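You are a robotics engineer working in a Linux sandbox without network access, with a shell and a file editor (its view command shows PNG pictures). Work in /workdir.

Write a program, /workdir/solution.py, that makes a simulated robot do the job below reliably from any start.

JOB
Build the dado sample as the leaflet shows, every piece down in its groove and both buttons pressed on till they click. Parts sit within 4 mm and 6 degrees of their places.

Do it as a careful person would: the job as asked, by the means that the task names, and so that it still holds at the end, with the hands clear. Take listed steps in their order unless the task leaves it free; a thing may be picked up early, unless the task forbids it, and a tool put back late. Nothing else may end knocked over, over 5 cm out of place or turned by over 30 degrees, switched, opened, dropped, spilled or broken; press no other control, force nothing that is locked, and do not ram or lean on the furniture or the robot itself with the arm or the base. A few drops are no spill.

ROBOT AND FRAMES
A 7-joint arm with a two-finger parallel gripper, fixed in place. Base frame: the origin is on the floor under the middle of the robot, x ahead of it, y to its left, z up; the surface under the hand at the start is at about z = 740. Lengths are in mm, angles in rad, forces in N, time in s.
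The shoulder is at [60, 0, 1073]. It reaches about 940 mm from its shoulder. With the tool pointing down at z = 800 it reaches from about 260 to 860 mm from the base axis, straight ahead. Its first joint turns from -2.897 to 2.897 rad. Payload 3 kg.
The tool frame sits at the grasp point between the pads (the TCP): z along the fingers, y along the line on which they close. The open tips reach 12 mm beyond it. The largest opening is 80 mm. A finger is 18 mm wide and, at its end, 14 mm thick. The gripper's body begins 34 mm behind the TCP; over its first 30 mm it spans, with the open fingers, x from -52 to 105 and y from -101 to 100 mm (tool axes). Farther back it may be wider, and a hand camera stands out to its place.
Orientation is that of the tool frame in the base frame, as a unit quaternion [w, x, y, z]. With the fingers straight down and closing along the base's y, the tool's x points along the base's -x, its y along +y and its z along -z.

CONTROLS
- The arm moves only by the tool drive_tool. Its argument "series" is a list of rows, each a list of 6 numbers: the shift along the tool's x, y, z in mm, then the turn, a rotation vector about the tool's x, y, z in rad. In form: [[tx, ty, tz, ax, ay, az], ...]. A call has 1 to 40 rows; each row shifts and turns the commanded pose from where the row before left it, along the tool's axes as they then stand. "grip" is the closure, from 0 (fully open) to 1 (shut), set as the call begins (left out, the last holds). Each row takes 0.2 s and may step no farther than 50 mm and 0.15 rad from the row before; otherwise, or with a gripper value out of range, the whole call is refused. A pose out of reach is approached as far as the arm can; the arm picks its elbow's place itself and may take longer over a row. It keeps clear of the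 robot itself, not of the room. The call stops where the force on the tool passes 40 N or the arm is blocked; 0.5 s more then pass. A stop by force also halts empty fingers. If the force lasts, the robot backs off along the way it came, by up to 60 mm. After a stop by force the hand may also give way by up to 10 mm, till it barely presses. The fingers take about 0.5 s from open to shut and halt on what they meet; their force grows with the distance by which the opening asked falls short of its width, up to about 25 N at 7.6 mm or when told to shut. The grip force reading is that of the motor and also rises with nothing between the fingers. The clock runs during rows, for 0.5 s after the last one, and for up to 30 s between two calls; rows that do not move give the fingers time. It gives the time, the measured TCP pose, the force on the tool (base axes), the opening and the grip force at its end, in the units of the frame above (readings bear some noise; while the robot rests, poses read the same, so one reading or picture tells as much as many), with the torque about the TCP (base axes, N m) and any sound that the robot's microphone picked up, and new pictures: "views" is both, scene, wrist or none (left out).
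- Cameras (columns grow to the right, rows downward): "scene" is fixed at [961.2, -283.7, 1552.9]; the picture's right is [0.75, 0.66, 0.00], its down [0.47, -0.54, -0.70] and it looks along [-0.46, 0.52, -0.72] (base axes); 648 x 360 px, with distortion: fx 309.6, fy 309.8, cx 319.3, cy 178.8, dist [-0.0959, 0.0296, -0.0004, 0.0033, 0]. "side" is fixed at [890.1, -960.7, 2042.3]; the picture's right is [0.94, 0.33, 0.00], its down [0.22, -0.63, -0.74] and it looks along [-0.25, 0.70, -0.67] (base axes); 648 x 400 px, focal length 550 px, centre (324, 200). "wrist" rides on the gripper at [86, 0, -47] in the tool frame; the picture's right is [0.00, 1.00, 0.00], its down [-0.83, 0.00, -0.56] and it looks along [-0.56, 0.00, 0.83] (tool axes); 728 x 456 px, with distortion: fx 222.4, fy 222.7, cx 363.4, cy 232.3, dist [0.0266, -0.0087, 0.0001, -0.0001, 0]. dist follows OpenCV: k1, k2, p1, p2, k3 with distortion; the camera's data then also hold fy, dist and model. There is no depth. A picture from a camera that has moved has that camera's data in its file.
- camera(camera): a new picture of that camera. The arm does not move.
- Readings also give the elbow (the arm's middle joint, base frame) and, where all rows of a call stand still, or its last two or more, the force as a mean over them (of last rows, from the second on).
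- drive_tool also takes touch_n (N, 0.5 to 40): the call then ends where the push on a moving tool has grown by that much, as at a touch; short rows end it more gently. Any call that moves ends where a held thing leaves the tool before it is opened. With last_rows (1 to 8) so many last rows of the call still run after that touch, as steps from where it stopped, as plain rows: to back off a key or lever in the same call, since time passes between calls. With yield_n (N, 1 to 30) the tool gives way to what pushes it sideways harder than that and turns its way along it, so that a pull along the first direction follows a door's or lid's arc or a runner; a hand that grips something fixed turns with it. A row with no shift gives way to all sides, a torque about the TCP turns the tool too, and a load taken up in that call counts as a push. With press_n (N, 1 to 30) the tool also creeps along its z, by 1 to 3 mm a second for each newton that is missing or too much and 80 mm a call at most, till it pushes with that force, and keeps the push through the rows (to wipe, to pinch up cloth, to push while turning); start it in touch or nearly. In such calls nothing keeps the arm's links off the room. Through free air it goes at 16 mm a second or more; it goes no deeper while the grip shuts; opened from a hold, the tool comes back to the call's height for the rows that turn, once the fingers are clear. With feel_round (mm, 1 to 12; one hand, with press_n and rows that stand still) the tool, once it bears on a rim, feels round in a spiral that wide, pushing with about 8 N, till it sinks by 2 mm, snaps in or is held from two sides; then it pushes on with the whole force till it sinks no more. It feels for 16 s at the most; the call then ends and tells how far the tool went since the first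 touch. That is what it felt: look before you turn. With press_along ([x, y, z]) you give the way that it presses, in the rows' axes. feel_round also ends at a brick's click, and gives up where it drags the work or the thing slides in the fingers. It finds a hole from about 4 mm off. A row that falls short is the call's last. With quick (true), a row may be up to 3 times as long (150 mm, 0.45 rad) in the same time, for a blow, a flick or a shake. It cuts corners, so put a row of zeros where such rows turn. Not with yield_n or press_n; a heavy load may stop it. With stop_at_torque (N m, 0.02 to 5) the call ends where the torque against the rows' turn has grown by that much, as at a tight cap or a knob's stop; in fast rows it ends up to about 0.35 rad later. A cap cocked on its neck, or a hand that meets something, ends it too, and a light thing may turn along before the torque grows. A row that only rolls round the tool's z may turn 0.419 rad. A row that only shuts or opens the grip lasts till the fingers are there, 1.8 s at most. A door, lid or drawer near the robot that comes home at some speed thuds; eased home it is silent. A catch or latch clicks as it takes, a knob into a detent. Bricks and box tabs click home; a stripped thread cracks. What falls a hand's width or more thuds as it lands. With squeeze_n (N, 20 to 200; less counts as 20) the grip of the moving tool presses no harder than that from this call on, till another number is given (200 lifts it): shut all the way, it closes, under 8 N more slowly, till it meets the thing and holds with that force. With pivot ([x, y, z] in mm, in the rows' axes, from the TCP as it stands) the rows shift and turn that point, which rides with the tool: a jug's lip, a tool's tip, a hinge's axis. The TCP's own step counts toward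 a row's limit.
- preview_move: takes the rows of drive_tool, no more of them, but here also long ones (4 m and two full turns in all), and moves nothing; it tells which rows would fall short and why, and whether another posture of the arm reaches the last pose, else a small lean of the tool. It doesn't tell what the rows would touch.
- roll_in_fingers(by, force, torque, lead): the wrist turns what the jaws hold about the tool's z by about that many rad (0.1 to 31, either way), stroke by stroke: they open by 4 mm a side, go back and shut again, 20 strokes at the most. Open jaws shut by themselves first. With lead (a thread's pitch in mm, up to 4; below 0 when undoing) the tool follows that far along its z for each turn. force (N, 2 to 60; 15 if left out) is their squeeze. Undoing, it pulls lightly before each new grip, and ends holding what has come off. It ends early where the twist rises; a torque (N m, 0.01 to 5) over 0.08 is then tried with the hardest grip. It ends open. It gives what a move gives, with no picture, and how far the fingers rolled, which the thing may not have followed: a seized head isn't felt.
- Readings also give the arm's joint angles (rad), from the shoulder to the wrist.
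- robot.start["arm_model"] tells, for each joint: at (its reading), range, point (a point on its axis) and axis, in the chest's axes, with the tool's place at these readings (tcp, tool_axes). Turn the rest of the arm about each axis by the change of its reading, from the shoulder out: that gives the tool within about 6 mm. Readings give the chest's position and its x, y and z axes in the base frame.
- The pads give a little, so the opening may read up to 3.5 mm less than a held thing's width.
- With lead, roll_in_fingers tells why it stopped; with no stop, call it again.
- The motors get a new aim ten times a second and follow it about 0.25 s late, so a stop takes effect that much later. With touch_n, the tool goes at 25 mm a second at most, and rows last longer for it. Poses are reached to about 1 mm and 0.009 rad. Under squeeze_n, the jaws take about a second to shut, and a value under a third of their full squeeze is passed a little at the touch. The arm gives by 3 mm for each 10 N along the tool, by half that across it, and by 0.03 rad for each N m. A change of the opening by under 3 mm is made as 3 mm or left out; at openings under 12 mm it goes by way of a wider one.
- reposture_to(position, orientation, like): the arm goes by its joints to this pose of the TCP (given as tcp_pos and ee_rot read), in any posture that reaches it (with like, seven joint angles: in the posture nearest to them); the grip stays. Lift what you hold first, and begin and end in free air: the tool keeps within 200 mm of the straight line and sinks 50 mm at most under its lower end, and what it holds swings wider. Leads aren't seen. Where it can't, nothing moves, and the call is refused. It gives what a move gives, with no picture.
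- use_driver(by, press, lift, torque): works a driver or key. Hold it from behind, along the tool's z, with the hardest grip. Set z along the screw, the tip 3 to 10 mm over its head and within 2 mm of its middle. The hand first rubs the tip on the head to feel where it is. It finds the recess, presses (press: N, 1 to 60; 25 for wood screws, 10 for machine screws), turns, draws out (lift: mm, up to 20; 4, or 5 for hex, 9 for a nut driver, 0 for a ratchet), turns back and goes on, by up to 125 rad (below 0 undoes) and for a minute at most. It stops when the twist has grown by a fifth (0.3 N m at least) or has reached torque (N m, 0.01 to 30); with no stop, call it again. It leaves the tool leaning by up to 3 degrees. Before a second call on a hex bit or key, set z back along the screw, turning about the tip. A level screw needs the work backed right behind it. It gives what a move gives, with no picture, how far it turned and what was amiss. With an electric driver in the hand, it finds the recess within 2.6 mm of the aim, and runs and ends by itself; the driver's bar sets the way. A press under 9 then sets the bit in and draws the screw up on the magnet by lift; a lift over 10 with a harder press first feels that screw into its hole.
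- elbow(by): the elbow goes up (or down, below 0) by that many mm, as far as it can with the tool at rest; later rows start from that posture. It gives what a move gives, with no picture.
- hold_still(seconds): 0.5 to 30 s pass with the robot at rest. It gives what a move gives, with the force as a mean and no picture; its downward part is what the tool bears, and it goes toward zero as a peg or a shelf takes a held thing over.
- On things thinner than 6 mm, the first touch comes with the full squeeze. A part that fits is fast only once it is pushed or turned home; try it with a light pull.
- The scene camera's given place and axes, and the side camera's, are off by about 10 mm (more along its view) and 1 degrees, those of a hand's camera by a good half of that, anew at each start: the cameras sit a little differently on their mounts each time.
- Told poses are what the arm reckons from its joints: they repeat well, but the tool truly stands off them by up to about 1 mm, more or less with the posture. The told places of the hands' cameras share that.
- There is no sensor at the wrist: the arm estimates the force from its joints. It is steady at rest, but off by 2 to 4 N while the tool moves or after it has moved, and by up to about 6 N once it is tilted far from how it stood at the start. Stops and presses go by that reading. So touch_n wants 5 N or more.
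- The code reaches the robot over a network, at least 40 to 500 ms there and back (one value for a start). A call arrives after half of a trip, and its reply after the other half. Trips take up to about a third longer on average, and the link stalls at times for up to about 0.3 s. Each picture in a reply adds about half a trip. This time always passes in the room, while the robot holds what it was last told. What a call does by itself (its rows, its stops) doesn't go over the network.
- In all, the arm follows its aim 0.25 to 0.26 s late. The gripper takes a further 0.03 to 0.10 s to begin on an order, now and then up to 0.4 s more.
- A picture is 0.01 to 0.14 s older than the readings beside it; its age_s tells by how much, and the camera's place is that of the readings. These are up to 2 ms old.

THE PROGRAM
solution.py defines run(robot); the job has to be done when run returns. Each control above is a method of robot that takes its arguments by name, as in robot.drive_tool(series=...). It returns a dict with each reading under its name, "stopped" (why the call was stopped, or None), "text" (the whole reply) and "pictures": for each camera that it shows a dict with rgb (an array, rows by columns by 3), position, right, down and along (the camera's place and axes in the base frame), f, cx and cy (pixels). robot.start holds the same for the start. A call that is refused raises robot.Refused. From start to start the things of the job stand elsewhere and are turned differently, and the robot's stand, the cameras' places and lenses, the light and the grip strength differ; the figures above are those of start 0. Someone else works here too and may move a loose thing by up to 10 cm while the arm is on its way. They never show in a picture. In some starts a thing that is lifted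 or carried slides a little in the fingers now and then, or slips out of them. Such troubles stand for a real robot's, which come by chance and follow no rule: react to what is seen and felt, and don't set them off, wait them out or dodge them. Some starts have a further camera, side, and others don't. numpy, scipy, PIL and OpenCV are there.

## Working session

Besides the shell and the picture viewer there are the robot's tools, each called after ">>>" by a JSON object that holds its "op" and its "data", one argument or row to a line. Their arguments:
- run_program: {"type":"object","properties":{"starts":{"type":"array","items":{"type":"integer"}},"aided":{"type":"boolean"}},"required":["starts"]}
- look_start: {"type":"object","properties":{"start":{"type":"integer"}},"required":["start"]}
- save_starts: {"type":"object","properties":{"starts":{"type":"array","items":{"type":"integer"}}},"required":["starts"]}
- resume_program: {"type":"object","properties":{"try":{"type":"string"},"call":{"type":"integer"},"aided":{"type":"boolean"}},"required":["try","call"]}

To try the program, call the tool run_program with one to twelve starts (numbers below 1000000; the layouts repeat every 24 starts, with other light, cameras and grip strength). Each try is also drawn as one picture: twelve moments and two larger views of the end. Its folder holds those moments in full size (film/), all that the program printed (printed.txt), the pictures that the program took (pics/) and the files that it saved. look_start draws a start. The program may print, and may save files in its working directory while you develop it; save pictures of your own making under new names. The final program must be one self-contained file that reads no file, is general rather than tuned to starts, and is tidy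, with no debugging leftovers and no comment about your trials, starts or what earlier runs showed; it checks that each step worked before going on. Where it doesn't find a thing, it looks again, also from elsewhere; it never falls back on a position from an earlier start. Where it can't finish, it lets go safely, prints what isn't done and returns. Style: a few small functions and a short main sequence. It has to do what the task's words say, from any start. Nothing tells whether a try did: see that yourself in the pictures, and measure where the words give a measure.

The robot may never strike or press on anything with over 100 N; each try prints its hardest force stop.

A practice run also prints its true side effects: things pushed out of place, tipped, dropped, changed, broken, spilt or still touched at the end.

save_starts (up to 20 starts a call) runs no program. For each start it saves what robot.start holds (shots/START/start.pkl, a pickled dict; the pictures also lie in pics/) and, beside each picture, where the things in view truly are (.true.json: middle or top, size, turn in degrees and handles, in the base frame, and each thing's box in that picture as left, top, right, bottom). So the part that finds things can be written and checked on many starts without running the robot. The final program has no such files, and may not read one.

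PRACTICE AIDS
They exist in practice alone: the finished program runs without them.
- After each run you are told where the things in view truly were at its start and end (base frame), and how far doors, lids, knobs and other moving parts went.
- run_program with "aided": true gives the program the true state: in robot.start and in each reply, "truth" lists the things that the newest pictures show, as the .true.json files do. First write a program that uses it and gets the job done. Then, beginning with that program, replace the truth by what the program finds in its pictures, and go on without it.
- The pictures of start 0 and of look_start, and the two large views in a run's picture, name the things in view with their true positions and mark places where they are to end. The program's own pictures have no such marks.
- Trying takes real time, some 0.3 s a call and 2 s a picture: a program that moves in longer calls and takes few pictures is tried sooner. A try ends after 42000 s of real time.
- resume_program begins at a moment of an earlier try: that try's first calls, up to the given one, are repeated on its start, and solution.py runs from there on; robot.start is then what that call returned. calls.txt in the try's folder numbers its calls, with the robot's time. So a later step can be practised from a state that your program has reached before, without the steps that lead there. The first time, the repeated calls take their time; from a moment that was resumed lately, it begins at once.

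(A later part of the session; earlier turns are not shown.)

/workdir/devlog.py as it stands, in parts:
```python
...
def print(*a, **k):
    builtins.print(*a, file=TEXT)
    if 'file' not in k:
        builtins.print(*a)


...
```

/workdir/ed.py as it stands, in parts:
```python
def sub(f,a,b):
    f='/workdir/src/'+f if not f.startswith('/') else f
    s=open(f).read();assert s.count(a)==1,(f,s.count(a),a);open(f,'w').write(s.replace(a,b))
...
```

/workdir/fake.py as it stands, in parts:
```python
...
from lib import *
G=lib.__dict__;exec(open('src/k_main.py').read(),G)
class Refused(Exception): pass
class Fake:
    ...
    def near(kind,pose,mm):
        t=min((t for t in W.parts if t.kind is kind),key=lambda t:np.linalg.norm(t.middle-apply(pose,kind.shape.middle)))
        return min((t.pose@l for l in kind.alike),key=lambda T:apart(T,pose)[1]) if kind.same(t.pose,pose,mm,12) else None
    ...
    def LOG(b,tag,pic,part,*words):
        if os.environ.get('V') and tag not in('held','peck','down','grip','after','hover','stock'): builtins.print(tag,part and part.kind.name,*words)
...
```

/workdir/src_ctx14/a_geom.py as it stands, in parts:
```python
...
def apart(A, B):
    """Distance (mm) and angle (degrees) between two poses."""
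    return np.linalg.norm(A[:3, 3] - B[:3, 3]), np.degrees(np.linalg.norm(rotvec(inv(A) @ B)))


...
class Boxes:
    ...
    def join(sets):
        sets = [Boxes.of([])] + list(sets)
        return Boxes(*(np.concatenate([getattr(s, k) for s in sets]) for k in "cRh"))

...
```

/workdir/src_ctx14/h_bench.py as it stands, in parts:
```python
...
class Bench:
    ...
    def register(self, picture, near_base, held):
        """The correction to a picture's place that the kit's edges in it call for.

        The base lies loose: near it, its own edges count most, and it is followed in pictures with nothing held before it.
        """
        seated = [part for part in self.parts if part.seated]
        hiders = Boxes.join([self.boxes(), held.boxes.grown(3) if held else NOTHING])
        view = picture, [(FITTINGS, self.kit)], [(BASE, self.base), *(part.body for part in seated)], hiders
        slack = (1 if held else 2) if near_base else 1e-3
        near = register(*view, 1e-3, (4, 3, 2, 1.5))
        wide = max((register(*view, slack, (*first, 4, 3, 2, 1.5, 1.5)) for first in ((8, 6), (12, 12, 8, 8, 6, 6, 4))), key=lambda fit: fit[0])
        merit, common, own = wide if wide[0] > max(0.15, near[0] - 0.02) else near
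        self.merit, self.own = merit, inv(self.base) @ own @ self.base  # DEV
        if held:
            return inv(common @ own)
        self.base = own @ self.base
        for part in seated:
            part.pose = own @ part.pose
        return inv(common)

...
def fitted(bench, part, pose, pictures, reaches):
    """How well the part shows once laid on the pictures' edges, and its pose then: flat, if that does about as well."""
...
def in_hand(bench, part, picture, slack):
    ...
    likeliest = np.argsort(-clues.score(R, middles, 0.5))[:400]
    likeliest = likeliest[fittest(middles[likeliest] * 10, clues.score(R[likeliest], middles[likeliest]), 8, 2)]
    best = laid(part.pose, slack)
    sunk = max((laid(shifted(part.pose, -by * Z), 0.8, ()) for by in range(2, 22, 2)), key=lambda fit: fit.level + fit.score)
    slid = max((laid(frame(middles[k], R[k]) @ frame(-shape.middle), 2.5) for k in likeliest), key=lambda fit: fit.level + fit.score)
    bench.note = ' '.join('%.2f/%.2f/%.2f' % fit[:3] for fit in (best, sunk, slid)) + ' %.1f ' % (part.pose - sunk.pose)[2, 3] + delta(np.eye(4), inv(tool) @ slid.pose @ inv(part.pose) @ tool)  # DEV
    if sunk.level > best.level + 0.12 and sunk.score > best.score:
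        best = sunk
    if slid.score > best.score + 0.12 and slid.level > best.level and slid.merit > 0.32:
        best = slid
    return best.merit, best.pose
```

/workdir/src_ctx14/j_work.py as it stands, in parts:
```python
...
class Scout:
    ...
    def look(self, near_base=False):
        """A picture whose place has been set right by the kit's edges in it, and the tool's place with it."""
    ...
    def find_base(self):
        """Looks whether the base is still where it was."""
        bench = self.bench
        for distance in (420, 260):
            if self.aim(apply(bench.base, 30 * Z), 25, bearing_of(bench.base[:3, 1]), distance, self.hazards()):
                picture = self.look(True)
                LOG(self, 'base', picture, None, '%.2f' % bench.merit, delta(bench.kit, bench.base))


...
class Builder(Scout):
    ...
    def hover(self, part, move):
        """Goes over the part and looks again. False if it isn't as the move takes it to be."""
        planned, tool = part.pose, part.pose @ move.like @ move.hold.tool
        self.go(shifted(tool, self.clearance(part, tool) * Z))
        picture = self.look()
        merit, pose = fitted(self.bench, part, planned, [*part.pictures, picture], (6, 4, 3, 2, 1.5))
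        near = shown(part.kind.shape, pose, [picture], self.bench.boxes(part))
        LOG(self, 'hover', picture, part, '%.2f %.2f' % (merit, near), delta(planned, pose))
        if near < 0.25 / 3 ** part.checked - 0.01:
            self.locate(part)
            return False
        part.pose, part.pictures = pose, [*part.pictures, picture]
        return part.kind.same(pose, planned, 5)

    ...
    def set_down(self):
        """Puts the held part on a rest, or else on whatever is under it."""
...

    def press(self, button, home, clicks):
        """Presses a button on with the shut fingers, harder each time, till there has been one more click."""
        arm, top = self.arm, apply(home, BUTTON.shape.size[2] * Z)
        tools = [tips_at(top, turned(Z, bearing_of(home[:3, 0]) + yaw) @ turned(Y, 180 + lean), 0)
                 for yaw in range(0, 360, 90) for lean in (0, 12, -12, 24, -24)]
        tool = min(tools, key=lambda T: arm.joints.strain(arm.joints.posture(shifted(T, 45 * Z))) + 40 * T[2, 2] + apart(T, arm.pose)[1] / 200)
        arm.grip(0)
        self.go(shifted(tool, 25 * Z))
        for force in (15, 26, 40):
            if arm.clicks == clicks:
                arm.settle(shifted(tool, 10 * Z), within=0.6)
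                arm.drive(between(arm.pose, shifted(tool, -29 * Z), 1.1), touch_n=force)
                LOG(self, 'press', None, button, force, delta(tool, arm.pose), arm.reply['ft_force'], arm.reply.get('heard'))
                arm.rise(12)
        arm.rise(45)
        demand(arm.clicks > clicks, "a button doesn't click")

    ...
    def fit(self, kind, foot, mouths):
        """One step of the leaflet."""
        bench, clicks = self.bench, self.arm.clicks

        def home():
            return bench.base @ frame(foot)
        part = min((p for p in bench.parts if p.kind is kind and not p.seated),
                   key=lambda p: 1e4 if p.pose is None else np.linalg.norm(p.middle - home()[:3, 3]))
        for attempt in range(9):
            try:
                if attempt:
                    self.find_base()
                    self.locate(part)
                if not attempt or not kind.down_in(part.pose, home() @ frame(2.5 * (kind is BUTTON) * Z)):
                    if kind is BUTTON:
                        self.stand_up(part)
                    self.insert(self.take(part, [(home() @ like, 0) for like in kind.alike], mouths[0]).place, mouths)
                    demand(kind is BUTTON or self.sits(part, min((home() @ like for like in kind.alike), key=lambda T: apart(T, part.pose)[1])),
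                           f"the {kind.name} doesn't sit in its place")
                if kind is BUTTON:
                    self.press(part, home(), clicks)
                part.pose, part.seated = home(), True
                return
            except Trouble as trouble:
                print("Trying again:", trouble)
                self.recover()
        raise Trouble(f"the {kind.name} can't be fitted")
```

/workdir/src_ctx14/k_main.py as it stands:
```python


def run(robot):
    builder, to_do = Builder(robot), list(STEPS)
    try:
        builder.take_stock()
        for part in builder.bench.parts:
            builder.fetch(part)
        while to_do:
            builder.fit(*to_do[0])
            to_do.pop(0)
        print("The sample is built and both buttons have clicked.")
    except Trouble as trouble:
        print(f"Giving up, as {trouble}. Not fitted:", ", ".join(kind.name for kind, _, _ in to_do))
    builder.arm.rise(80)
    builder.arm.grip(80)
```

```bash
cd /workdir && grep -h -A12 "#60 held" runs/032_start17/log.txt | cut -c1-175; echo; grep -h -B3 -A16 "#43 held" runs/038_start43/log.txt | cut -c1-175; echo;  grep -h -B3 -A12 "#62 held" runs/038_start43/log.txt | cut -c1-175; for k in shoe skirt post plint beadb "top r" chair butto; do echo "$k: pecks $(cat runs/03[28]_*/log.txt | grep -c "peck $k") first $(cat runs/03[28]_*/log.txt | grep "peck $k" | grep -c '\[0. 0.\] \[')"; done
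```

```text
 996  684 #60 held plint 0.36 [4.8 -0.1 -2.6|0 -76 -0] 0.32/0.22/0.20 0.35/0.16/0.25 0.48/0.33/0.36 8.4 [4.8 -0.1 -2.6|0 -76 -0] base 0.31 [-0.3 -0.1 0.0|0 -0 -2] [-0.2 0.5 -0
1007  691    peck plint 10 [0. 0.] [0.0 0.2 12.9|2 4 -1] -> [-0.1 -0.8 9.7|-1 2 -2] 9.8 True
1011  692 #61 held plint 0.20 [0.0 -0.0 -0.0|0 0 -0] 0.32/0.25/0.20 0.23/0.11/0.14 0.42/0.28/0.28 10.0 [4.0 -0.2 -4.4|0 -68 -0] base 0.30 [0.0 1.3 0.0|-0 -0 5] [-2.0 -0.2 0.9|
1020  697    peck plint 10 [-0.7  0.1] [-0.4 0.3 18.9|10 -5 4] -> [-0.4 0.2 18.8|10 -5 4] 18.9 True
1029  701    peck plint 10 [0.7 0.5] [0.4 0.9 19.5|2 -0 3] -> [0.5 0.8 19.5|4 -0 3] 19.6 True
1041  708    peck plint 10 [-0.2 -1. ] [1.3 1.1 18.5|14 -2 3] -> [0.9 1.2 18.6|14 -0 3] 18.7 True
1052  713    peck plint 10 [-0.6  0.9] [1.8 2.0 19.0|12 -3 5] -> [1.3 1.8 18.9|12 -1 5] 18.9 True
1060  717    peck plint 10 [ 1.2 -0.3] [1.3 1.8 18.8|16 -2 3] -> [1.1 1.6 18.5|16 -2 3] 18.6 True
1071  723    peck plint 10 [-1.2 -0.6] [0.5 -0.5 18.5|14 -1 -3] -> [0.3 0.4 18.8|14 -1 -1] 18.9 True
1079  727    peck plint 10 [0.5 1.3] [1.4 1.2 19.3|4 0 1] -> [1.0 1.6 19.1|10 -0 3] 19.1 True
1096  736    peck plint 10 [ 0.6 -1.4] [2.4 0.1 18.1|14 -4 -6] -> [2.3 0.2 18.2|12 -4 -6] 18.3 True
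1110  743    peck plint 10 [-1.4  0.7] [0.6 2.5 18.4|16 -5 -2] -> [0.4 2.4 18.4|16 -5 -4] 18.5 True
1118  747    peck plint 10 [1.6 0.5] [0.9 2.0 18.9|10 -3 5] -> [0.9 1.9 18.8|12 -2 3] 18.9 True

 758  531    peck plint 10 [-0.7  0.1] [-0.9 0.2 12.9|-3 -2 0] -> [-0.2 0.3 9.4|-3 -2 0] 9.4 True
 760  532 #42 held plint 0.47 [-0.0 -0.0 -0.0|0 -0 -0] 0.59/0.48/0.47 0.61/0.44/0.50 0.60/0.45/0.49 2.4 [0.2 -0.1 2.5|0 26 -0] base 0.34 [0.2 0.1 0.0|-0 0 -0] [-0.4 -0.6 -0.2|
 764  536    peck plint 10 [0.7 0.5] [0.6 0.8 12.6|-3 -2 1] -> [0.8 0.6 9.1|-3 -2 1] 9.2 True
 766  537 #43 held plint 0.52 [2.9 0.1 -1.4|-0 -7 0] 0.53/0.51/0.38 0.45/0.31/0.32 0.66/0.64/0.52 1.7 [2.9 0.1 -1.4|-0 -7 0] base 0.33 [0.1 0.5 0.0|-0 -0 -0] [-0.9 -0.5 0.5|0 
 772  542    peck plint 10 [-0.2 -1. ] [-0.1 -0.8 13.1|4 -2 1] -> [-0.1 -1.1 10.1|10 -0 2] 10.2 True
 775  543 #44 held plint 0.48 [-1.3 -0.0 0.6|0 -17 -0] 0.44/0.48/0.31 0.52/0.38/0.41 0.63/0.51/0.48 2.3 [-1.3 -0.0 0.6|0 -17 -0] base 0.33 [0.1 0.3 0.0|-0 -0 1] [-0.4 -0.6 -0.
 793  554    peck plint 10 [-0.6  0.9] [-0.4 0.9 12.7|-1 6 -1] -> [-0.1 0.7 9.9|-1 6 -1] 10.0 True
 798  555 #45 held plint 0.48 [-0.1 0.0 0.0|0 -0 -0] 0.63/0.50/0.48 0.64/0.48/0.52 0.59/0.41/0.44 2.6 [1.0 0.0 -0.4|0 -32 -0] base 0.38 [0.0 0.6 0.0|-0 -0 1] [-0.6 -0.3 0.1|2 
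 818  573    peck plint 10 [ 1.2 -0.3] [0.9 -0.1 12.8|-6 -0 -0] -> [0.7 -0.0 9.5|-6 -0 -0] 9.5 True
 822  573 #46 held plint 0.40 [0.0 0.0 0.0|0 0 -0] 0.55/0.56/0.40 0.43/0.28/0.29 0.51/0.46/0.37 2.8 [2.1 0.1 -1.3|-0 89 0] base 0.37 [0.1 0.4 0.0|-0 -0 0] [-0.7 -0.5 0.3|0 -1 
 838  589    peck plint 10 [-1.2 -0.6] [-1.1 -0.4 12.9|-5 0 -1] -> [-0.9 -0.3 9.3|-6 -0 1] 9.3 True
 840  589 #47 held plint 0.43 [0.0 -0.1 -0.0|0 0 -0] 0.55/0.49/0.43 0.53/0.33/0.42 0.47/0.38/0.35 2.4 [2.8 -0.1 -1.1|0 -77 -0] base 0.32 [0.1 0.5 0.0|-0 -0 0] [-0.9 -0.5 -0.0|
 872  607    peck plint 10 [0.5 1.3] [-0.1 1.1 12.8|-6 -1 1] -> [-0.0 1.0 9.7|-6 -1 1] 9.7 True
 875  607 #48 held plint 0.47 [-0.1 -0.0 0.0|0 -0 -0] 0.62/0.52/0.47 0.63/0.49/0.51 0.59/0.46/0.44 2.5 [0.6 -0.1 -0.2|0 -21 -0] base 0.33 [0.1 0.6 0.0|-0 -0 1] [-0.9 -0.5 -0.0
 886  615    peck plint 10 [ 0.6 -1.4] [0.7 -1.3 12.5|-0 -3 -2] -> [0.3 -0.8 0.1|-0 -3 -2] 0.1 True
 890  617 #49 after plint None 0.53 [0.5 -0.3 0.4|-3 -2 -0] 0.53 0.19 0.10 0.30 base 0.38 [0.1 0.9 -0.0|0 0 2]
 902  634 #52 locate plint 3.2 @(-374,-251,31) tilt 0 yaw -156 moved 0.2
 905  634    plan plint lean 0/0 gap 12.0/12.0 at [-0.  0. 55.] w16 VIA @(-4,-140,31) tilt 0 yaw 90 BLOCKED by bead
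 906  634    plan beadb lean 0/0 gap 12.0/12.0 at [  0.  -0. 111.] w40 @(404,-204,61) tilt 0 yaw 60
 912  647 #53 hover beadb 0.52 0.52 [0.3 0.8 -0.0|1 1 -4]

 995  737    grip plint [0.1 -0.6 -0.1|-1 0 5] 30.2 40.4
1004  745 #61 held plint 0.35 [-0.1 -0.3 -0.4|1 0 -1] 0.48/0.39/0.35 0.36/0.19/0.26 0.47/0.38/0.33 1.7 [1.2 -0.3 -0.8|1 -30 -1] base 0.47 [-0.2 -0.6 -0.0|-0 -0 -2] [0.9 0.4 -0
1019  765    peck plint 138 [0. 0.] [0.2 -0.3 140.3|-2 -3 -1] -> [-0.1 -1.3 13.9|-2 -3 -1] 14.0 False
1022  766 #62 held plint 0.45 [0.8 0.2 -0.8|-0 55 0] 0.46/0.35/0.33 0.49/0.31/0.39 0.59/0.53/0.45 1.8 [0.8 0.2 -0.8|-0 55 0] base 0.34 [-0.2 -0.2 -0.0|0 0 -2] [0.4 0.2 -0.3|3 
1030  772    peck plint 10 [0. 0.] [-0.2 0.1 13.0|2 1 -0] -> [-0.1 0.0 9.6|2 1 -0] 9.7 True
1032  773 #63 held plint 0.46 [0.0 0.1 0.0|-0 0 0] 0.64/0.51/0.46 0.46/0.19/0.31 0.63/0.51/0.44 2.4 [-0.9 0.1 0.3|-0 36 0] base 0.35 [-0.2 -0.1 -0.0|0 0 -3] [0.6 0.3 -0.1|2 -3
1039  779    peck plint 10 [-0.7  0.1] [-0.6 0.1 12.6|2 1 1] -> [-0.6 -0.0 9.8|3 3 2] 9.8 True
1042  779 #64 held plint 0.46 [0.1 0.1 -0.1|-0 0 0] 0.62/0.56/0.46 0.54/0.38/0.41 0.56/0.41/0.39 2.4 [-5.4 0.1 1.6|-0 174 0] base 0.32 [-0.3 -0.1 -0.0|0 0 -2] [0.3 0.3 -0.3|2 
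1049  784    peck plint 10 [0.7 0.5] [0.7 0.6 12.0|2 2 -0] -> [0.7 0.6 9.9|3 3 1] 9.9 True
1052  784 #65 held plint 0.45 [0.1 0.1 -0.1|-0 0 0] 0.64/0.57/0.45 0.52/0.32/0.37 0.72/0.71/0.52 2.5 [-1.0 -0.2 0.4|1 -18 -1] base 0.30 [-0.2 -0.1 -0.0|0 0 -2] [0.4 0.3 0.1|2 
1059  791    peck plint 10 [-0.2 -1. ] [0.0 -1.0 12.8|1 2 -1] -> [-0.0 -1.1 10.1|3 3 1] 10.2 True
1062  791 #66 held plint 0.50 [0.0 -0.1 -0.0|0 0 -0] 0.69/0.58/0.50 0.62/0.48/0.48 0.70/0.65/0.50 2.3 [-1.5 -0.1 0.7|0 6 -0] base 0.33 [-0.2 -0.0 -0.0|0 0 -2] [0.2 0.3 -0.2|2 
1079  800    peck plint 10 [-0.6  0.9] [-0.6 1.2 13.0|-2 -2 -1] -> [-1.0 1.6 9.8|0 -1 1] 9.8 True
1083  801 #67 held plint 0.48 [-0.3 -0.2 0.1|1 -0 -0] 0.65/0.59/0.48 0.44/0.23/0.30 0.74/0.72/0.57 2.3 [-1.4 -0.2 0.7|1 21 -0] base 0.32 [-0.2 -0.2 -0.0|0 0 -1] [0.3 0.1 0.0|2
1094  811    peck plint 10 [ 1.2 -0.3] [1.0 -0.5 12.3|3 -1 -1] -> [0.8 -0.4 9.9|3 -1 -1] 9.9 True
1097  811 #68 held plint 0.52 [-0.2 -0.1 0.1|0 -0 -0] 0.74/0.69/0.52 0.50/0.29/0.34 0.76/0.73/0.56 2.3 [-0.8 -0.1 0.4|1 10 -0] base 0.30 [-0.2 0.1 -0.0|0 0 -1] [0.2 0.2 0.3|3 
shoe: pecks 40 first 24
skirt: pecks 29 first 24
post: pecks 106 first 90
plint: pecks 191 first 96
beadb: pecks 462 first 391
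top r: pecks 46 first 46
chair: pecks 23 first 23
butto: pecks 44 first 44
```

```bash
cd /workdir && export OMP_NUM_THREADS=1 && python - <<'E'
from ed import sub
sub('h_bench.py','''    if slid.score > best.score + 0.12 and slid.level > best.level and slid.merit > 0.32:
''','''    doubt = 0.12 + np.radians(apart(slid.pose, part.pose)[1]) * (not part.kind.long)  # a short part's pitch hardly shows
    if slid.score > best.score + doubt and slid.level > best.level and slid.merit > 0.32:
''')
sub('k_main.py','''    except Trouble as trouble:
        print(f"Giving up, as {trouble}. Not fitted:", ", ".join(kind.name for kind, _, _ in to_do))
''','''    except Exception as trouble:
        print(f"Giving up, as {trouble}. Not fitted:", ", ".join(kind.name for kind, _, _ in to_do))
        __import__('traceback').print_exc(limit=-4, file=__import__('sys').stdout)  # DEV
        if builder.held:
            builder.set_down()
''')
E
cat src/a_geom.py src/b_shapes.py
```

```text
import functools
import itertools
from collections import namedtuple

import cv2
import numpy as np
from numpy.linalg import inv
from scipy import ndimage
from scipy.spatial import ConvexHull, cKDTree
from scipy.spatial.transform import Rotation

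X, Y, Z = np.eye(3)


# ---------------------------------------------------------------- geometry

def unit(v):
    return v / np.linalg.norm(v, axis=-1, keepdims=True)


def frame(pos=(0, 0, 0), rot=None):
    """A 4x4 pose from a position and a rotation (matrix or rotation vector)."""
    T = np.eye(4)
    T[:3, 3] = pos
    if rot is not None:
        rot = np.asarray(rot, float)
        T[:3, :3] = rot if rot.ndim == 2 else cv2.Rodrigues(rot)[0]
    return T


def turned(axis, degrees):
    return frame(rot=np.radians(degrees) * np.asarray(axis, float))


def shifted(T, by):
    return frame(by) @ T


def apply(T, points):
    return np.asarray(points, float) @ T[:3, :3].T + T[:3, 3]


def rotvec(R):
    return Rotation.from_matrix(R[:3, :3]).as_rotvec()


def apart(A, B):
    """Distance (mm) and angle (degrees) between two poses."""
    return np.linalg.norm(A[:3, 3] - B[:3, 3]), np.degrees(np.linalg.norm(rotvec(inv(A) @ B)))


def between(A, B, mm=4.0, degrees=0.7):
    """Poses along the straight way from A (left out) to B."""
    dist, angle = apart(A, B)
    n = int(max(1, np.ceil(dist / mm), np.ceil(angle / degrees)))
    turn = rotvec(inv(A) @ B)
    return [frame(A[:3, 3] + (B[:3, 3] - A[:3, 3]) * k, (A @ frame(rot=turn * k))[:3, :3])
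            for k in np.arange(1, n + 1) / n]


class Boxes:
    """A set of oriented boxes: middles c, axes R and half sizes h."""

    def __init__(self, c, R, h):
        self.c, self.R, self.h = c, R, h

    @staticmethod
    def of(spans):
        """From rows of (x0, x1, y0, y1, z0, z1)."""
        s = np.array(spans, float).reshape(-1, 3, 2)
        return Boxes(s.mean(2), np.tile(np.eye(3), (len(s), 1, 1)), np.ptp(s, axis=2) / 2)

    @staticmethod
    def join(sets):
        sets = [Boxes.of([])] + list(sets)
        return Boxes(*(np.concatenate([getattr(s, k) for s in sets]) for k in "cRh"))

    def at(self, T):
        return Boxes(apply(T, self.c), T[:3, :3] @ self.R, self.h)

    def take(self, which):
        return Boxes(self.c[which], self.R[which], self.h[which])

    def grown(self, by):
        return Boxes(self.c, self.R, self.h + by)

    def corners(self):
        signs = np.array(list(itertools.product((-1, 1), repeat=3)))
        return (self.c[:, None] + np.einsum("bij,bkj->bki", self.R, signs * self.h[:, None])).reshape(-1, 3)

    def local(self, points):
        return np.einsum("bji,nbj->nbi", self.R, points[:, None] - self.c)

    def depth(self, points):
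        """How far each point lies outside the boxes (below 0: inside)."""
        return (np.abs(self.local(points)) - self.h).max(2).min(1, initial=1e3)

    def hides(self, eye, points, slack=0.6):
        """Which points have a box between them and the eye."""
        way, to_box = points - eye, self.c - eye
        reach = np.linalg.norm(way, axis=1)
        n, b = np.nonzero((to_box ** 2).sum(1) - (way @ to_box.T / reach[:, None]) ** 2 < (self.h ** 2).sum(1))
        start, way = self.local(eye[None])[0][b], np.einsum("nji,nj->ni", self.R[b], way[n]) + 1e-9
        low, high = (-self.h[b] - start) / way, (self.h[b] - start) / way
        inside = np.minimum(np.maximum(low, high).min(1), 1) - np.maximum(np.minimum(low, high).max(1), 0)
        return np.bincount(n[inside * reach[n] > slack], minlength=len(points)) > 0

    def gap(self, other, far=30.0):
        """The least distance to other boxes by separating axes (below 0: overlap), far at most."""
        spread = [np.einsum("bij,bj->bi", np.abs(s.R), s.h) for s in (self, other)]
        i, j = np.nonzero((np.abs(self.c[:, None] - other.c) - spread[0][:, None] - spread[1] < far).all(2))
        if not len(i):
            return far
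        A, B = self.R[i].transpose(0, 2, 1), other.R[j].transpose(0, 2, 1)
        axes = np.concatenate([A, B, np.cross(A[:, :, None], B[:, None]).reshape(-1, 9, 3)], 1)
        size = np.linalg.norm(axes, axis=2)
        span = np.abs(axes @ (self.c[i] - other.c[j])[:, :, None])
        span -= np.abs(axes @ self.R[i]) @ self.h[i][:, :, None] + np.abs(axes @ other.R[j]) @ other.h[j][:, :, None]
        return min(far, np.where(size > 1e-3, span[:, :, 0] / np.maximum(size, 1e-3), -1e9).max(1).min())


NOTHING = Boxes.of([])


# ---------------------------------------------------------------- shapes

def carve(spans, cuts):
    """Boxes that are left of the spans when the cuts are taken out."""
    spans = [np.array(s, float).reshape(3, 2) for s in spans]
    for cut in np.array(cuts, float).reshape(-1, 3, 2):
        left = []
        for s in spans:
            if (np.minimum(s[:, 1], cut[:, 1]) <= np.maximum(s[:, 0], cut[:, 0])).any():
                left.append(s)
                continue
            for axis, end in itertools.product((2, 1, 0), (0, 1)):
                if s[axis, 0] < cut[axis, end] < s[axis, 1]:
                    left.append(s.copy())
                    left[-1][axis, 1 - end] = s[axis, end] = cut[axis, end]
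        spans = left
    return spans


def along_edge(a, b, pitch):
    n = int(np.clip(np.linalg.norm(b - a) / pitch, 1, 36))
    return a + (b - a) * ((np.arange(n) + 0.5) / n)[:, None]


def prism(profile, half):
    """Corners of a (y, z) profile drawn out along x."""
    return [(x, y, z) for x in (-half, half) for y, z in profile]


def lathe(profile, sides=20):
    """Corners of a (radius, z) profile turned about z."""
    return [(r * np.cos(a), r * np.sin(a), z) for r, z in profile for a in np.arange(sides) * 2 * np.pi / sides]


class Shape:
    """A thing made of boxes less cuts, of convex hulls, and of round holes (x, y, z, radius, facing) drawn on it.

    It keeps points on its edges, each with the edge's way and the normals of the two faces that meet there.
    """

    def __init__(self, spans=(), cuts=(), hulls=(), holes=(), pitch=3.0, bulk=None):
        self.solid = Boxes.of(carve(spans, cuts))
        self.bulk = Boxes.join([self.solid, Boxes.of(bulk or [np.c_[np.min(h, 0), np.max(h, 0)] for h in hulls])])
        rows = [*self._box_edges([*spans, *cuts], pitch), *self._hull_edges(hulls, pitch), *self._rims(holes)]
        self.points, self.ways, self.face_a, self.face_b = np.array(rows).transpose(1, 0, 2)
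        self.crease = (self.face_a * self.face_b).sum(1) < 0.77
        self.corners = np.concatenate([self.solid.corners(), *hulls])
        self.corners = self.corners[ConvexHull(self.corners).vertices]
        self.low, self.high = self.corners.min(0), self.corners.max(0)
        self.middle, self.size = (self.low + self.high) / 2, self.high - self.low

    def _box_edges(self, spans, pitch):
        quarters = np.array([(1, 1), (1, -1), (-1, -1), (-1, 1)])
        for s, k in itertools.product(np.array(spans, float).reshape(-1, 3, 2), range(3)):
            i, j = (k + 1) % 3, (k + 2) % 3
            across = np.eye(3)[[i, j]]
            for corner in itertools.product(s[i], s[j]):
                ends = np.array(corner) @ across + np.outer(s[k], np.eye(3)[k])
                for p in along_edge(*ends, pitch):
                    filled = self.solid.depth(p + 0.2 * quarters @ across) < 1e-6
                    if filled.sum() % 2:
                        out = -quarters[filled].sum(0)
                        yield p, np.eye(3)[k], out[0] * across[0], out[1] * across[1]

    def _hull_edges(self, hulls, pitch):
        for corners in hulls:
            hull = ConvexHull(corners)
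            for f, k in itertools.product(range(len(hull.simplices)), range(3)):
                g = hull.neighbors[f, k]
                normals = hull.equations[[f, g], :3]
                if f < g and normals[0] @ normals[1] < 0.9999:
                    a, b = hull.points[np.delete(hull.simplices[f], k)]
                    points = along_edge(a, b, pitch)
                    yield from ((p, unit(b - a), *normals) for p in points[self.solid.depth(points) > 0.1])

    @staticmethod
    def _rims(holes):
        for (x, y, z, r, facing), a in itertools.product(holes, np.arange(16) * np.pi / 8):
            out = np.array([np.cos(a), np.sin(a), 0])
            yield (x, y, z) + r * out, np.cross(Z, out), facing * Z, np.zeros(3)

    def facing(self, eye, index):
        """Those of the indexed edge points that show as an edge to an eye given in the shape's frame."""
        to_eye = unit(eye - self.points[index])
        a, b = (to_eye * self.face_a[index]).sum(1), (to_eye * self.face_b[index]).sum(1)
        return index[np.where(self.crease[index], np.maximum(a, b) > 0.05, a * b < 0)]
```

```bash
cd /workdir && cat src/e_vision.py src/f_find.py
```

```text
# ---------------------------------------------------------------- seeing

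def camera_pose(data):
    return frame(data["position"], Rotation.from_matrix(np.c_[data["right"], data["down"], data["along"]]).as_matrix())


def sample(image, px):
    """The image's values at these pixels."""
    flat = px.reshape(-1, 2).astype(np.float32)
    padded = np.resize(flat, (len(flat) // 1024 * 1024 + 1024, 2)).reshape(-1, 1024, 2)
    values = cv2.remap(image, padded, None, cv2.INTER_LINEAR, borderMode=cv2.BORDER_REPLICATE)
    return values.reshape(-1, *image.shape[2:])[:len(flat)].reshape(px.shape[:-1] + image.shape[2:])


class Picture:
    """A picture from the hand, the poses of its camera and of the tool, and the boxes of the hand that block its view."""

    def __init__(self, data, tool, opening):
        self.pose, self.tool = camera_pose(data), tool
        self.blockers = Boxes.join([finger_boxes(opening).grown(1.5), PALM.take([0])]).at(tool)
        self.focal = np.array([data["f"], data.get("fy", data["f"])])
        self.centre = np.array([data["cx"], data["cy"]], float)
        self.dist = np.array(data.get("dist", np.zeros(5)), float)
        self.rgb = np.ascontiguousarray(data["rgb"])
        self.size = np.array(self.rgb.shape[1::-1])
        self.smooth = cv2.GaussianBlur(self.rgb.astype(np.float32), (0, 0), 0.6)

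    def move(self, motion):
        self.pose, self.tool, self.blockers = motion @ self.pose, motion @ self.tool, self.blockers.at(motion)

    def project(self, points):
        """Pixels of points in the base frame, and which of them lie in the picture."""
        to_camera = inv(self.pose).astype(points.dtype)
        x, y, z = to_camera[:3, :3] @ points.reshape(-1, 3).T + to_camera[:3, 3:]
        x, y = x / np.maximum(z, 1), y / np.maximum(z, 1)
        r2 = np.minimum(x * x + y * y, 4)
        k1, k2, p1, p2, k3 = self.dist.tolist()
        stretch = 1 + r2 * (k1 + r2 * (k2 + r2 * k3)) + 2 * (p1 * y + p2 * x)
        (fx, fy), (cx, cy), (width, height) = self.focal.tolist(), self.centre.tolist(), self.size.tolist()
        u, v = (x * stretch + p2 * r2) * fx + cx, (y * stretch + p1 * r2) * fy + cy
        seen = (z > 1) & (r2 < 2.9) & (u > 4) & (v > 4) & (u < width - 5) & (v < height - 5)
        return np.stack([u, v], 1).reshape(*points.shape[:-1], 2), seen.reshape(points.shape[:-1])

    def rays(self, px):
        """The directions, in the base frame, in which these pixels look."""
        flat = cv2.undistortPoints(((px - self.centre) / self.focal).reshape(-1, 1, 2), np.eye(3), self.dist)
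        return unit(np.c_[flat[:, 0], np.ones(len(flat))]).reshape(*px.shape[:-1], 3) @ self.pose[:3, :3].T

    def render(self, boxes):
        """For each pixel the distance to the nearest of the boxes, and the number of the face hit: three to a box."""
        rays = self.rays(np.stack(np.meshgrid(*(np.arange(0.5, n, 2) for n in self.size)), -1))
        depth, number = np.full(rays.shape[:2], 1e4), np.full(rays.shape[:2], -1)
        corners, starts = boxes.corners().reshape(-1, 8, 3), boxes.local(self.pose[None, :3, 3])[0]
        ahead = ((corners - self.pose[:3, 3]) @ self.pose[:3, 2]).min(1) > 5
        for k, px in enumerate(self.project(corners)[0] / 2):
            (x0, y0), (x1, y1) = np.clip([px.min(0) - 4, px.max(0) + 5], 0, 1e4).astype(int)
            window = np.s_[y0:y1, x0:x1] if ahead[k] else np.s_[:, :]
            way = np.moveaxis(rays[window] @ boxes.R[k], 2, 0) + 1e-9
            middle, half = -starts[k][:, None, None] / way, boxes.h[k][:, None, None] / np.abs(way)
            enter = (middle - half).max(0)
            hit = (enter < (middle + half).min(0)) & (enter > 0) & (enter < depth[window])
            depth[window][hit], number[window][hit] = enter[hit], 3 * k + (middle - half).argmax(0)[hit]
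        return (image.repeat(2, 0).repeat(2, 1)[:self.size[1], :self.size[0]] for image in (depth, number))

    def edge_near(self, px, normal, reach):
        """The distance along the normal to the likeliest edge, and that edge's strength (0: none)."""
        steps = np.arange(-reach - 1, reach + 1.01, 0.5)
        side = normal[:, ::-1] * (1, -1)
        line = px[:, None] + steps[:, None] * normal[:, None]
        colour = sum(sample(self.smooth, line + k * side[:, None]) for k in (-1, 0, 1)) / 3
        slope = np.linalg.norm(colour[:, 2:] - colour[:, :-2], axis=2)
        before, peak, after = slope[:, :-2], slope[:, 1:-1], slope[:, 2:]
        strength = peak / (0.05 * colour.mean((1, 2))[:, None] + 3) * ((peak >= before) & (peak > after))
        k = (np.minimum(strength, 3) ** 0.7 * np.exp(-(steps[2:-2] / reach) ** 2)).argmax(1)
        before, peak, after, strength = (a[np.arange(len(k)), k] for a in (before, peak, after, strength))
        shift = 0.25 * (after - before) / np.maximum(2 * peak - before - after, 1e-6)
        return steps[2:-2][k] + np.clip(shift, -0.25, 0.25), strength


class Edges:
    """The edge points of some bodies (shape, pose) that a picture can show, in the base frame."""

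    def __init__(self, picture, bodies, hiders=NOTHING, of_hand=False):
        self.picture, eye, rows = picture, picture.pose[:3, 3], []
        for shape, pose in bodies:
            index = np.flatnonzero(picture.project(apply(pose, shape.points))[1])
            index = shape.facing(apply(inv(pose), eye), index)
            rows.append(np.c_[apply(pose, shape.points[index]), shape.ways[index] @ pose[:3, :3].T])
        rows = np.concatenate(rows)
        hiders = Boxes.join([hiders, NOTHING if of_hand else picture.blockers, *(shape.solid.at(pose) for shape, pose in bodies)])
        rows = rows[~hiders.hides(eye, rows[:, :3])]
        self.points, self.ways = rows[:, :3], rows[:, 3:]

    def measure(self, motion, reach):
        """With the bodies moved: offsets (px) to the picture's edges, their weights, the points and px per mm."""
        points = apply(motion, self.points)
        px = self.picture.project(points)[0]
        slopes = np.stack([self.picture.project(points + 0.1 * e)[0] - px for e in np.eye(3)], 2) / 0.1
        tangent = np.einsum("nij,nj->ni", slopes, self.ways @ motion[:3, :3].T)
        normal = unit(tangent[:, ::-1] * (1, -1) + 1e-9)
        offset, strength = self.picture.edge_near(px, normal, reach)
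        weight = np.clip(strength - 0.6, 0, 1.5) / 1.5 / (1 + (offset / (0.3 * reach)) ** 2) ** 2
        return offset, weight, points, np.einsum("ni,nij->nj", normal, slopes)


def rates(pivot, points, push):
    """How the offsets change with a shift along and a turn about the pivot's axes."""
    push = push @ pivot[:3, :3]
    return np.c_[push, np.cross(apply(inv(pivot), points), push)]


def nudge(step):
    return frame(step[:3], step[3:])


def improve(total, spread, J, offset, weight):
    """A least-squares step for unknowns that have moved by total so far and are known to within spread."""
    stiff = 1 / np.asarray(spread, float) ** 2
    return np.linalg.solve(J.T @ (J * weight[:, None]) + np.diag(stiff), J.T @ (weight * offset) - stiff * total)


def align(bodies, pictures, hiders, pivot, spread, reaches, start=(0,) * 6):
    """The motion that lays the bodies' edges on those in the pictures; spread is what it may be, about the pivot."""
    edges = [Edges(picture, bodies, hiders) for picture in pictures]
    total = np.array(start, float)
    motion = pivot @ nudge(total) @ inv(pivot)
    for reach in reaches:
        offset, weight, points, push = map(np.concatenate, zip(*(e.measure(motion, reach) for e in edges)))
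        total += improve(total, spread, rates(motion @ pivot, points, push), offset, weight)
        motion = pivot @ nudge(total) @ inv(pivot)
    return motion


def calibrate(pictures, kit):
    """From pictures with open fingers: the correction of the camera's seat, the kit's pose, and how well it then shows."""
    told, total = [picture.pose for picture in pictures], np.zeros(12)
    spread = (10, 10, 10, 0.02, 0.02, 0.02, 30, 30, 0.5, 0.001, 0.001, 0.05)
    for shapes, reaches, tip_reaches in (([BOARD], (30, 30, 24, 20, 16, 12, 10, 8, 6, 4), ()), ([FITTINGS, BASE], (4, 3, 3, 2), ()),
                                         ([FITTINGS, BASE], (4, 4, 3, 3, 2, 2, 1.5, 1.5), (16, 12, 8, 6, 4, 3, 2, 2))):
        pose = kit @ nudge(total[6:])
        edges = [Edges(picture, [(shape, pose) for shape in shapes]) for picture in pictures]
        tips = [Edges(picture, [(OPEN_TIPS, picture.tool)], of_hand=True) for picture in pictures]
        for reach, tip_reach in itertools.zip_longest(reaches, tip_reaches):
            now, rows = kit @ nudge(total[6:]), []
            for e in edges:
                offset, weight, points, push = e.measure(now @ inv(pose), reach)
                rows.append((np.c_[-rates(e.picture.pose, points, push), rates(now, points, push)], offset, weight))
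            shown = np.concatenate([row[2] for row in rows]).mean()
            for e in tips if tip_reach else ():
                offset, weight, points, push = e.measure(np.eye(4), tip_reach)
                rows.append((np.c_[-rates(e.picture.pose, points, push), np.zeros((len(points), 6))], offset, 4 * weight))
            total += improve(total, spread, *map(np.concatenate, zip(*rows)))
            for picture, T in zip(pictures, told):
                picture.pose = T @ nudge(total[:6])
    for picture, T in zip(pictures, told):
        picture.pose = T
    return nudge(total[:6]), kit @ nudge(total[6:]), shown


def register(picture, fixed, loose, hiders, slack, reaches):
    """How well all shows, the motion that lays all bodies on the picture's edges, and that of the loose ones on top of it."""
    groups, total = [Edges(picture, bodies, hiders) for bodies in (fixed, loose)], np.zeros(12)
    spread, pivots = [0.5] * 3 + [0.0015] * 3 + [slack, slack, 1e-3, 1e-5, 1e-5, slack / 200], (picture.tool, loose[0][1])
    common = own = np.eye(4)
    for reach in reaches:
        rows = []
        for edges, motion, is_loose in zip(groups, (common, common @ own), (0, 1)):
            offset, weight, points, push = edges.measure(motion, reach)
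            rows.append((np.c_[rates(pivots[0], points, push), is_loose * rates(pivots[1], points, push)], offset, weight))
        total += improve(total, spread, *map(np.concatenate, zip(*rows)))
        common, own = (pivot @ nudge(part) @ inv(pivot) for pivot, part in zip(pivots, total.reshape(2, 6)))
    return weight.sum() / (len(weight) + 100), common, own


def support(bodies, pictures, hiders=NOTHING, reach=2.5):
    """For each edge point of the bodies that a picture can show, how well it does show (0 to 1)."""
    return np.concatenate([Edges(p, bodies, hiders).measure(np.eye(4), reach)[1] for p in pictures])


def spot_board(pictures):
    """The board's rough pose: a warm oblong with blue table all round it, its long side towards the robot."""
    cell = 10.0
    xs = np.arange(-1100, 1400, cell)
    ground = np.stack([*np.meshgrid(xs, xs), np.full((len(xs),) * 2, TABLE_Z + BOARD_THICK)], -1)
    warmth, count = 0.0, 0.5
    for picture in pictures:
        px, seen = picture.project(ground)
        rgb = sample(picture.smooth, px)
        warmth = warmth + seen * np.tanh(12 * (rgb[..., 0] - rgb[..., 2]) / (rgb.sum(-1) + 60))
        count = count + seen
    warmth = (warmth / count).astype(np.float32)
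    board = Boxes.of([BOARD_SPAN])
    dx, dy = np.meshgrid(*[np.arange(-52, 53) * cell] * 2)
    best = (-np.inf, None)
    for yaw in np.radians(np.arange(0, 180, 1.5)):
        out = np.maximum(np.abs(dx * np.cos(yaw) + dy * np.sin(yaw)) - board.h[0, 0],
                         np.abs(dy * np.cos(yaw) - dx * np.sin(yaw)) - board.h[0, 1])
        inside, rim, ring = out < 0, (out < 0) & (out > -40), (out > 0) & (out < 40)
        pattern = 0.5 * inside / inside.sum() + 0.5 * rim / rim.sum() - ring / ring.sum()
        score = cv2.filter2D(warmth, -1, pattern.astype(np.float32), borderType=cv2.BORDER_CONSTANT)
        if score.max() > best[0]:
            best = (score.max(), frame(ground.reshape(-1, 3)[score.argmax()], yaw * Z))
    score, middle = best
    if middle[:2, 1] @ middle[:2, 3] < 0:
        middle = middle @ turned(Z, 180)
    return middle @ frame((0, -board.c[0, 1], 0)), score
```

```bash
cd /workdir && export OMP_NUM_THREADS=1 && python - <<'E'
s=open('src/a_geom.py').read()
if not s.startswith('"""'):
    open('src/a_geom.py','w').write('''"""Builds the dado sample in the leaflet's order.

The hand's camera finds the kit and each part by laying models of their edges on its pictures. A planner chooses a hold
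for each part, with regrasps where one hold won't do. Each part is measured again in the fingers, lowered into its groove
by touch and seen to sit; the buttons are pressed till they click. What is dropped or moved is looked for and taken again.
"""
'''+s)
E
cat > mkfinal.py <<'E'
# final.py = src without the dev lines; checks names
import glob,ast,builtins,re,collections,symtable
files=['a_geom','b_shapes','b2_kit','b3_parts','c_arm','e_vision','f_find','g_arm','h_bench','i_plan','j_work','k_main']
text=''.join(l for f in files for l in open(f'/workdir/src/{f}.py') if 'LOG(' not in l and '# DEV' not in l)
open('/workdir/final.py','w').write(text)
tree=ast.parse(text);top=symtable.symtable(text,'f','exec');known={s.get_name() for s in top.get_symbols() if s.is_assigned() or s.is_imported() or s.is_namespace()}|set(dir(builtins))
def walk(t):
    for s in t.get_symbols():
        if s.is_global() and s.is_referenced() and s.get_name() not in known: print('UNDEFINED',t.get_name(),s.get_name())
    for c in t.get_children(): walk(c)
walk(top)
for f in ast.walk(tree):
    if isinstance(f,ast.FunctionDef):
        st={n.id for n in ast.walk(f) if isinstance(n,ast.Name) and isinstance(n.ctx,ast.Store)}|{a.arg for a in f.args.args}
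        ld={n.id for n in ast.walk(f) if isinstance(n,ast.Name) and isinstance(n.ctx,ast.Load)}
        for n in st-ld-{'_','self'}: print('unused in',f.name,n)
        if f.end_lineno-f.lineno>27: print('long',f.name,f.end_lineno-f.lineno)
words=collections.Counter(re.findall(r'\w+',text))
for n in ast.walk(tree):
    name=n.name if isinstance(n,(ast.FunctionDef,ast.ClassDef)) else n.id if isinstance(n,ast.Name) and n.id.isupper() else n.attr if isinstance(n,ast.Attribute) and isinstance(n.ctx,ast.Store) else None
    if name and words[name]<2 and name!='run': print('never used',name)
st={n.attr for n in ast.walk(tree) if isinstance(n,ast.Attribute) and isinstance(n.ctx,ast.Store)};ld={n.attr for n in ast.walk(tree) if isinstance(n,ast.Attribute) and isinstance(n.ctx,ast.Load)}
print('attrs only stored',st-ld,'| lines',text.count('\n'),'widest',max(map(len,text.split('\n'))),'over 130:',sum(len(l)>130 for l in text.split('\n')))
E
python mkfinal.py; ./build.sh devlog.py tmain.py; python fake.py 0.1 3 5 | cut -c1-300
```

```text
long in_hand 28
unused in register merit
unused in find_base picture
unused in hover merit
unused in press button
attrs only stored set() | lines 1866 widest 145 over 130: 26
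== 3 seated 18 calls 789 34s MOVE plint [  96. -138.   31.]|OK
== 5 seated 18 calls 970 79s DROP plint [-219.  -67.   20.] up [-0.2 -0.9 -0.3]|~|DROP chair [ -8. -95.  22.] up [-0.  0.  1.]|+|shove chair|OK
```

```bash
cd /workdir && export OMP_NUM_THREADS=1 && python - <<'E'
from ed import sub
sub('h_bench.py','''        merit, common, own = wide if wide[0] > max(0.15, near[0] - 0.02) else near
        self.merit, self.own = merit, inv''','''        _, common, own = wide if wide[0] > max(0.15, near[0] - 0.02) else near
        self.merit, self.own = _, inv''')
sub('j_work.py','''                picture = self.look(True)
                LOG(self, 'base', picture, None,''','''                self.look(True)
                LOG(self, 'base', None, None,''')
sub('j_work.py','''        merit, pose = fitted(self.bench, part, planned, [*part.pictures, picture], (6, 4, 3, 2, 1.5))''','''        _, pose = fitted(self.bench, part, planned, [*part.pictures, picture], (6, 4, 3, 2, 1.5))''')
sub('j_work.py',"""'%.2f %.2f' % (merit, near)""","""'%.2f %.2f' % (_, near)""")
sub('j_work.py','def press(self, button, home, clicks):','def press(self, home, clicks):')
sub('j_work.py',"LOG(self, 'press', None, button,","LOG(self, 'press', None, None,")
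sub('j_work.py','self.press(part, home(), clicks)','self.press(home(), clicks)')
E
python mkfinal.py; ./build.sh devlog.py tmain.py; python fake.py 0 0 & python fake.py 0.1 7; wait; cat devlog.py
```

```text
long in_hand 28
attrs only stored set() | lines 1866 widest 145 over 130: 26
== 0 seated 18 calls 730 46s OK
== 7 seated 18 calls 1036 48s DROP beadb [-178. -133.   15.] up [-0.   1.  -0.2]|~|DROP plint [-171.  -49.   38.] up [-0. -1.  0.]|+|shove plint|DROP butto [-208.  -30.    9.] up [-0. -0.  1.]|~|HIT chair in rows|~the fingers don't get round the button|OK


import pickle, time
np.set_printoptions(suppress=True, precision=1, linewidth=250)
import builtins, io
RECORD, T0, TEXT = [], time.time(), io.StringIO()


def print(*a, **k):
    builtins.print(*a, file=TEXT)
    if 'file' not in k:
        builtins.print(*a)


def delta(A, B):
    e = inv(A) @ B
    return '[%.1f %.1f %.1f|%.0f %.0f %.0f]' % (*e[:3, 3], *rotvec(e) * 1000)


def where(b, kind, T):
    T = inv(b.bench.kit) @ T
    return '@(%.0f,%.0f,%.0f) tilt %.0f yaw %.0f' % (*apply(T, kind.shape.middle), np.degrees(np.arccos(np.clip(T[2, 2], -1, 1))), bearing_of(T[:3, 0]))


def plan_words(b, part, m):
    a, c, o = part.pose @ m.like @ m.hold.tool, m.place @ m.hold.tool, b.bench.boxes(part)
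    la, lc = (np.degrees(np.arccos(np.clip(-T[2, 2], -1, 1))) * np.sign(T[2, 0] + 1e-3) for T in (a, c))
    return 'lean %.0f/%.0f gap %.1f/%.1f at %s w%.0f' % (la, lc, room_for(a, m.hold.width, o)[1], room_for(c, m.hold.width, o)[1], m.hold.tool[:3, 3].round(), m.hold.width) + (
        '' if m.last else ' VIA') + ' ' + where(b, part.kind, m.place) + (' BLOCKED by ' + ','.join(p.kind.name[:4] for p in m.blockers) if m.blockers else '')


def snapshot(b):
    return dict(kit=b.bench.kit, base=b.bench.base, board=b.bench.board_colour, parts=[(p.kind.name, p.pose, p.seated) for p in b.bench.parts], mount=b.arm.mount,
                drift=b.arm.drift, grasp=b.grasp, held=b.bench.parts.index(b.held) if b.held else None, q=b.arm.reply['joint angles'], t=b.arm.reply["t"], n=getattr(b.arm.robot, "n", 0))


def LOG(b, tag, picture, part, *words):
    for p in [] if picture is None else picture if isinstance(picture, list) else [picture]:
        d = {k: v for k, v in p.__dict__.items() if k not in ('smooth', 'blockers', 'rgb')}
        d['blockers'] = (p.blockers.c, p.blockers.R, p.blockers.h)
        d['png'] = cv2.imencode('.png', p.rgb)[1].tobytes()
        RECORD.append(dict(tag=tag, picture=d, part=b.bench.parts.index(part) if part else None, **snapshot(b)))
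    print('%4.0f %4.0f' % (time.time() - T0, b.arm.reply['t']), '#%d' % (len(RECORD) - 1) if picture is not None else '  ', tag, part.kind.name[:5] if part else '', *words, file=TEXT)


def SAVE():
    pickle.dump(RECORD, open('rec.pkl', 'wb'))
    open('log.txt', 'w').write(TEXT.getvalue())
```

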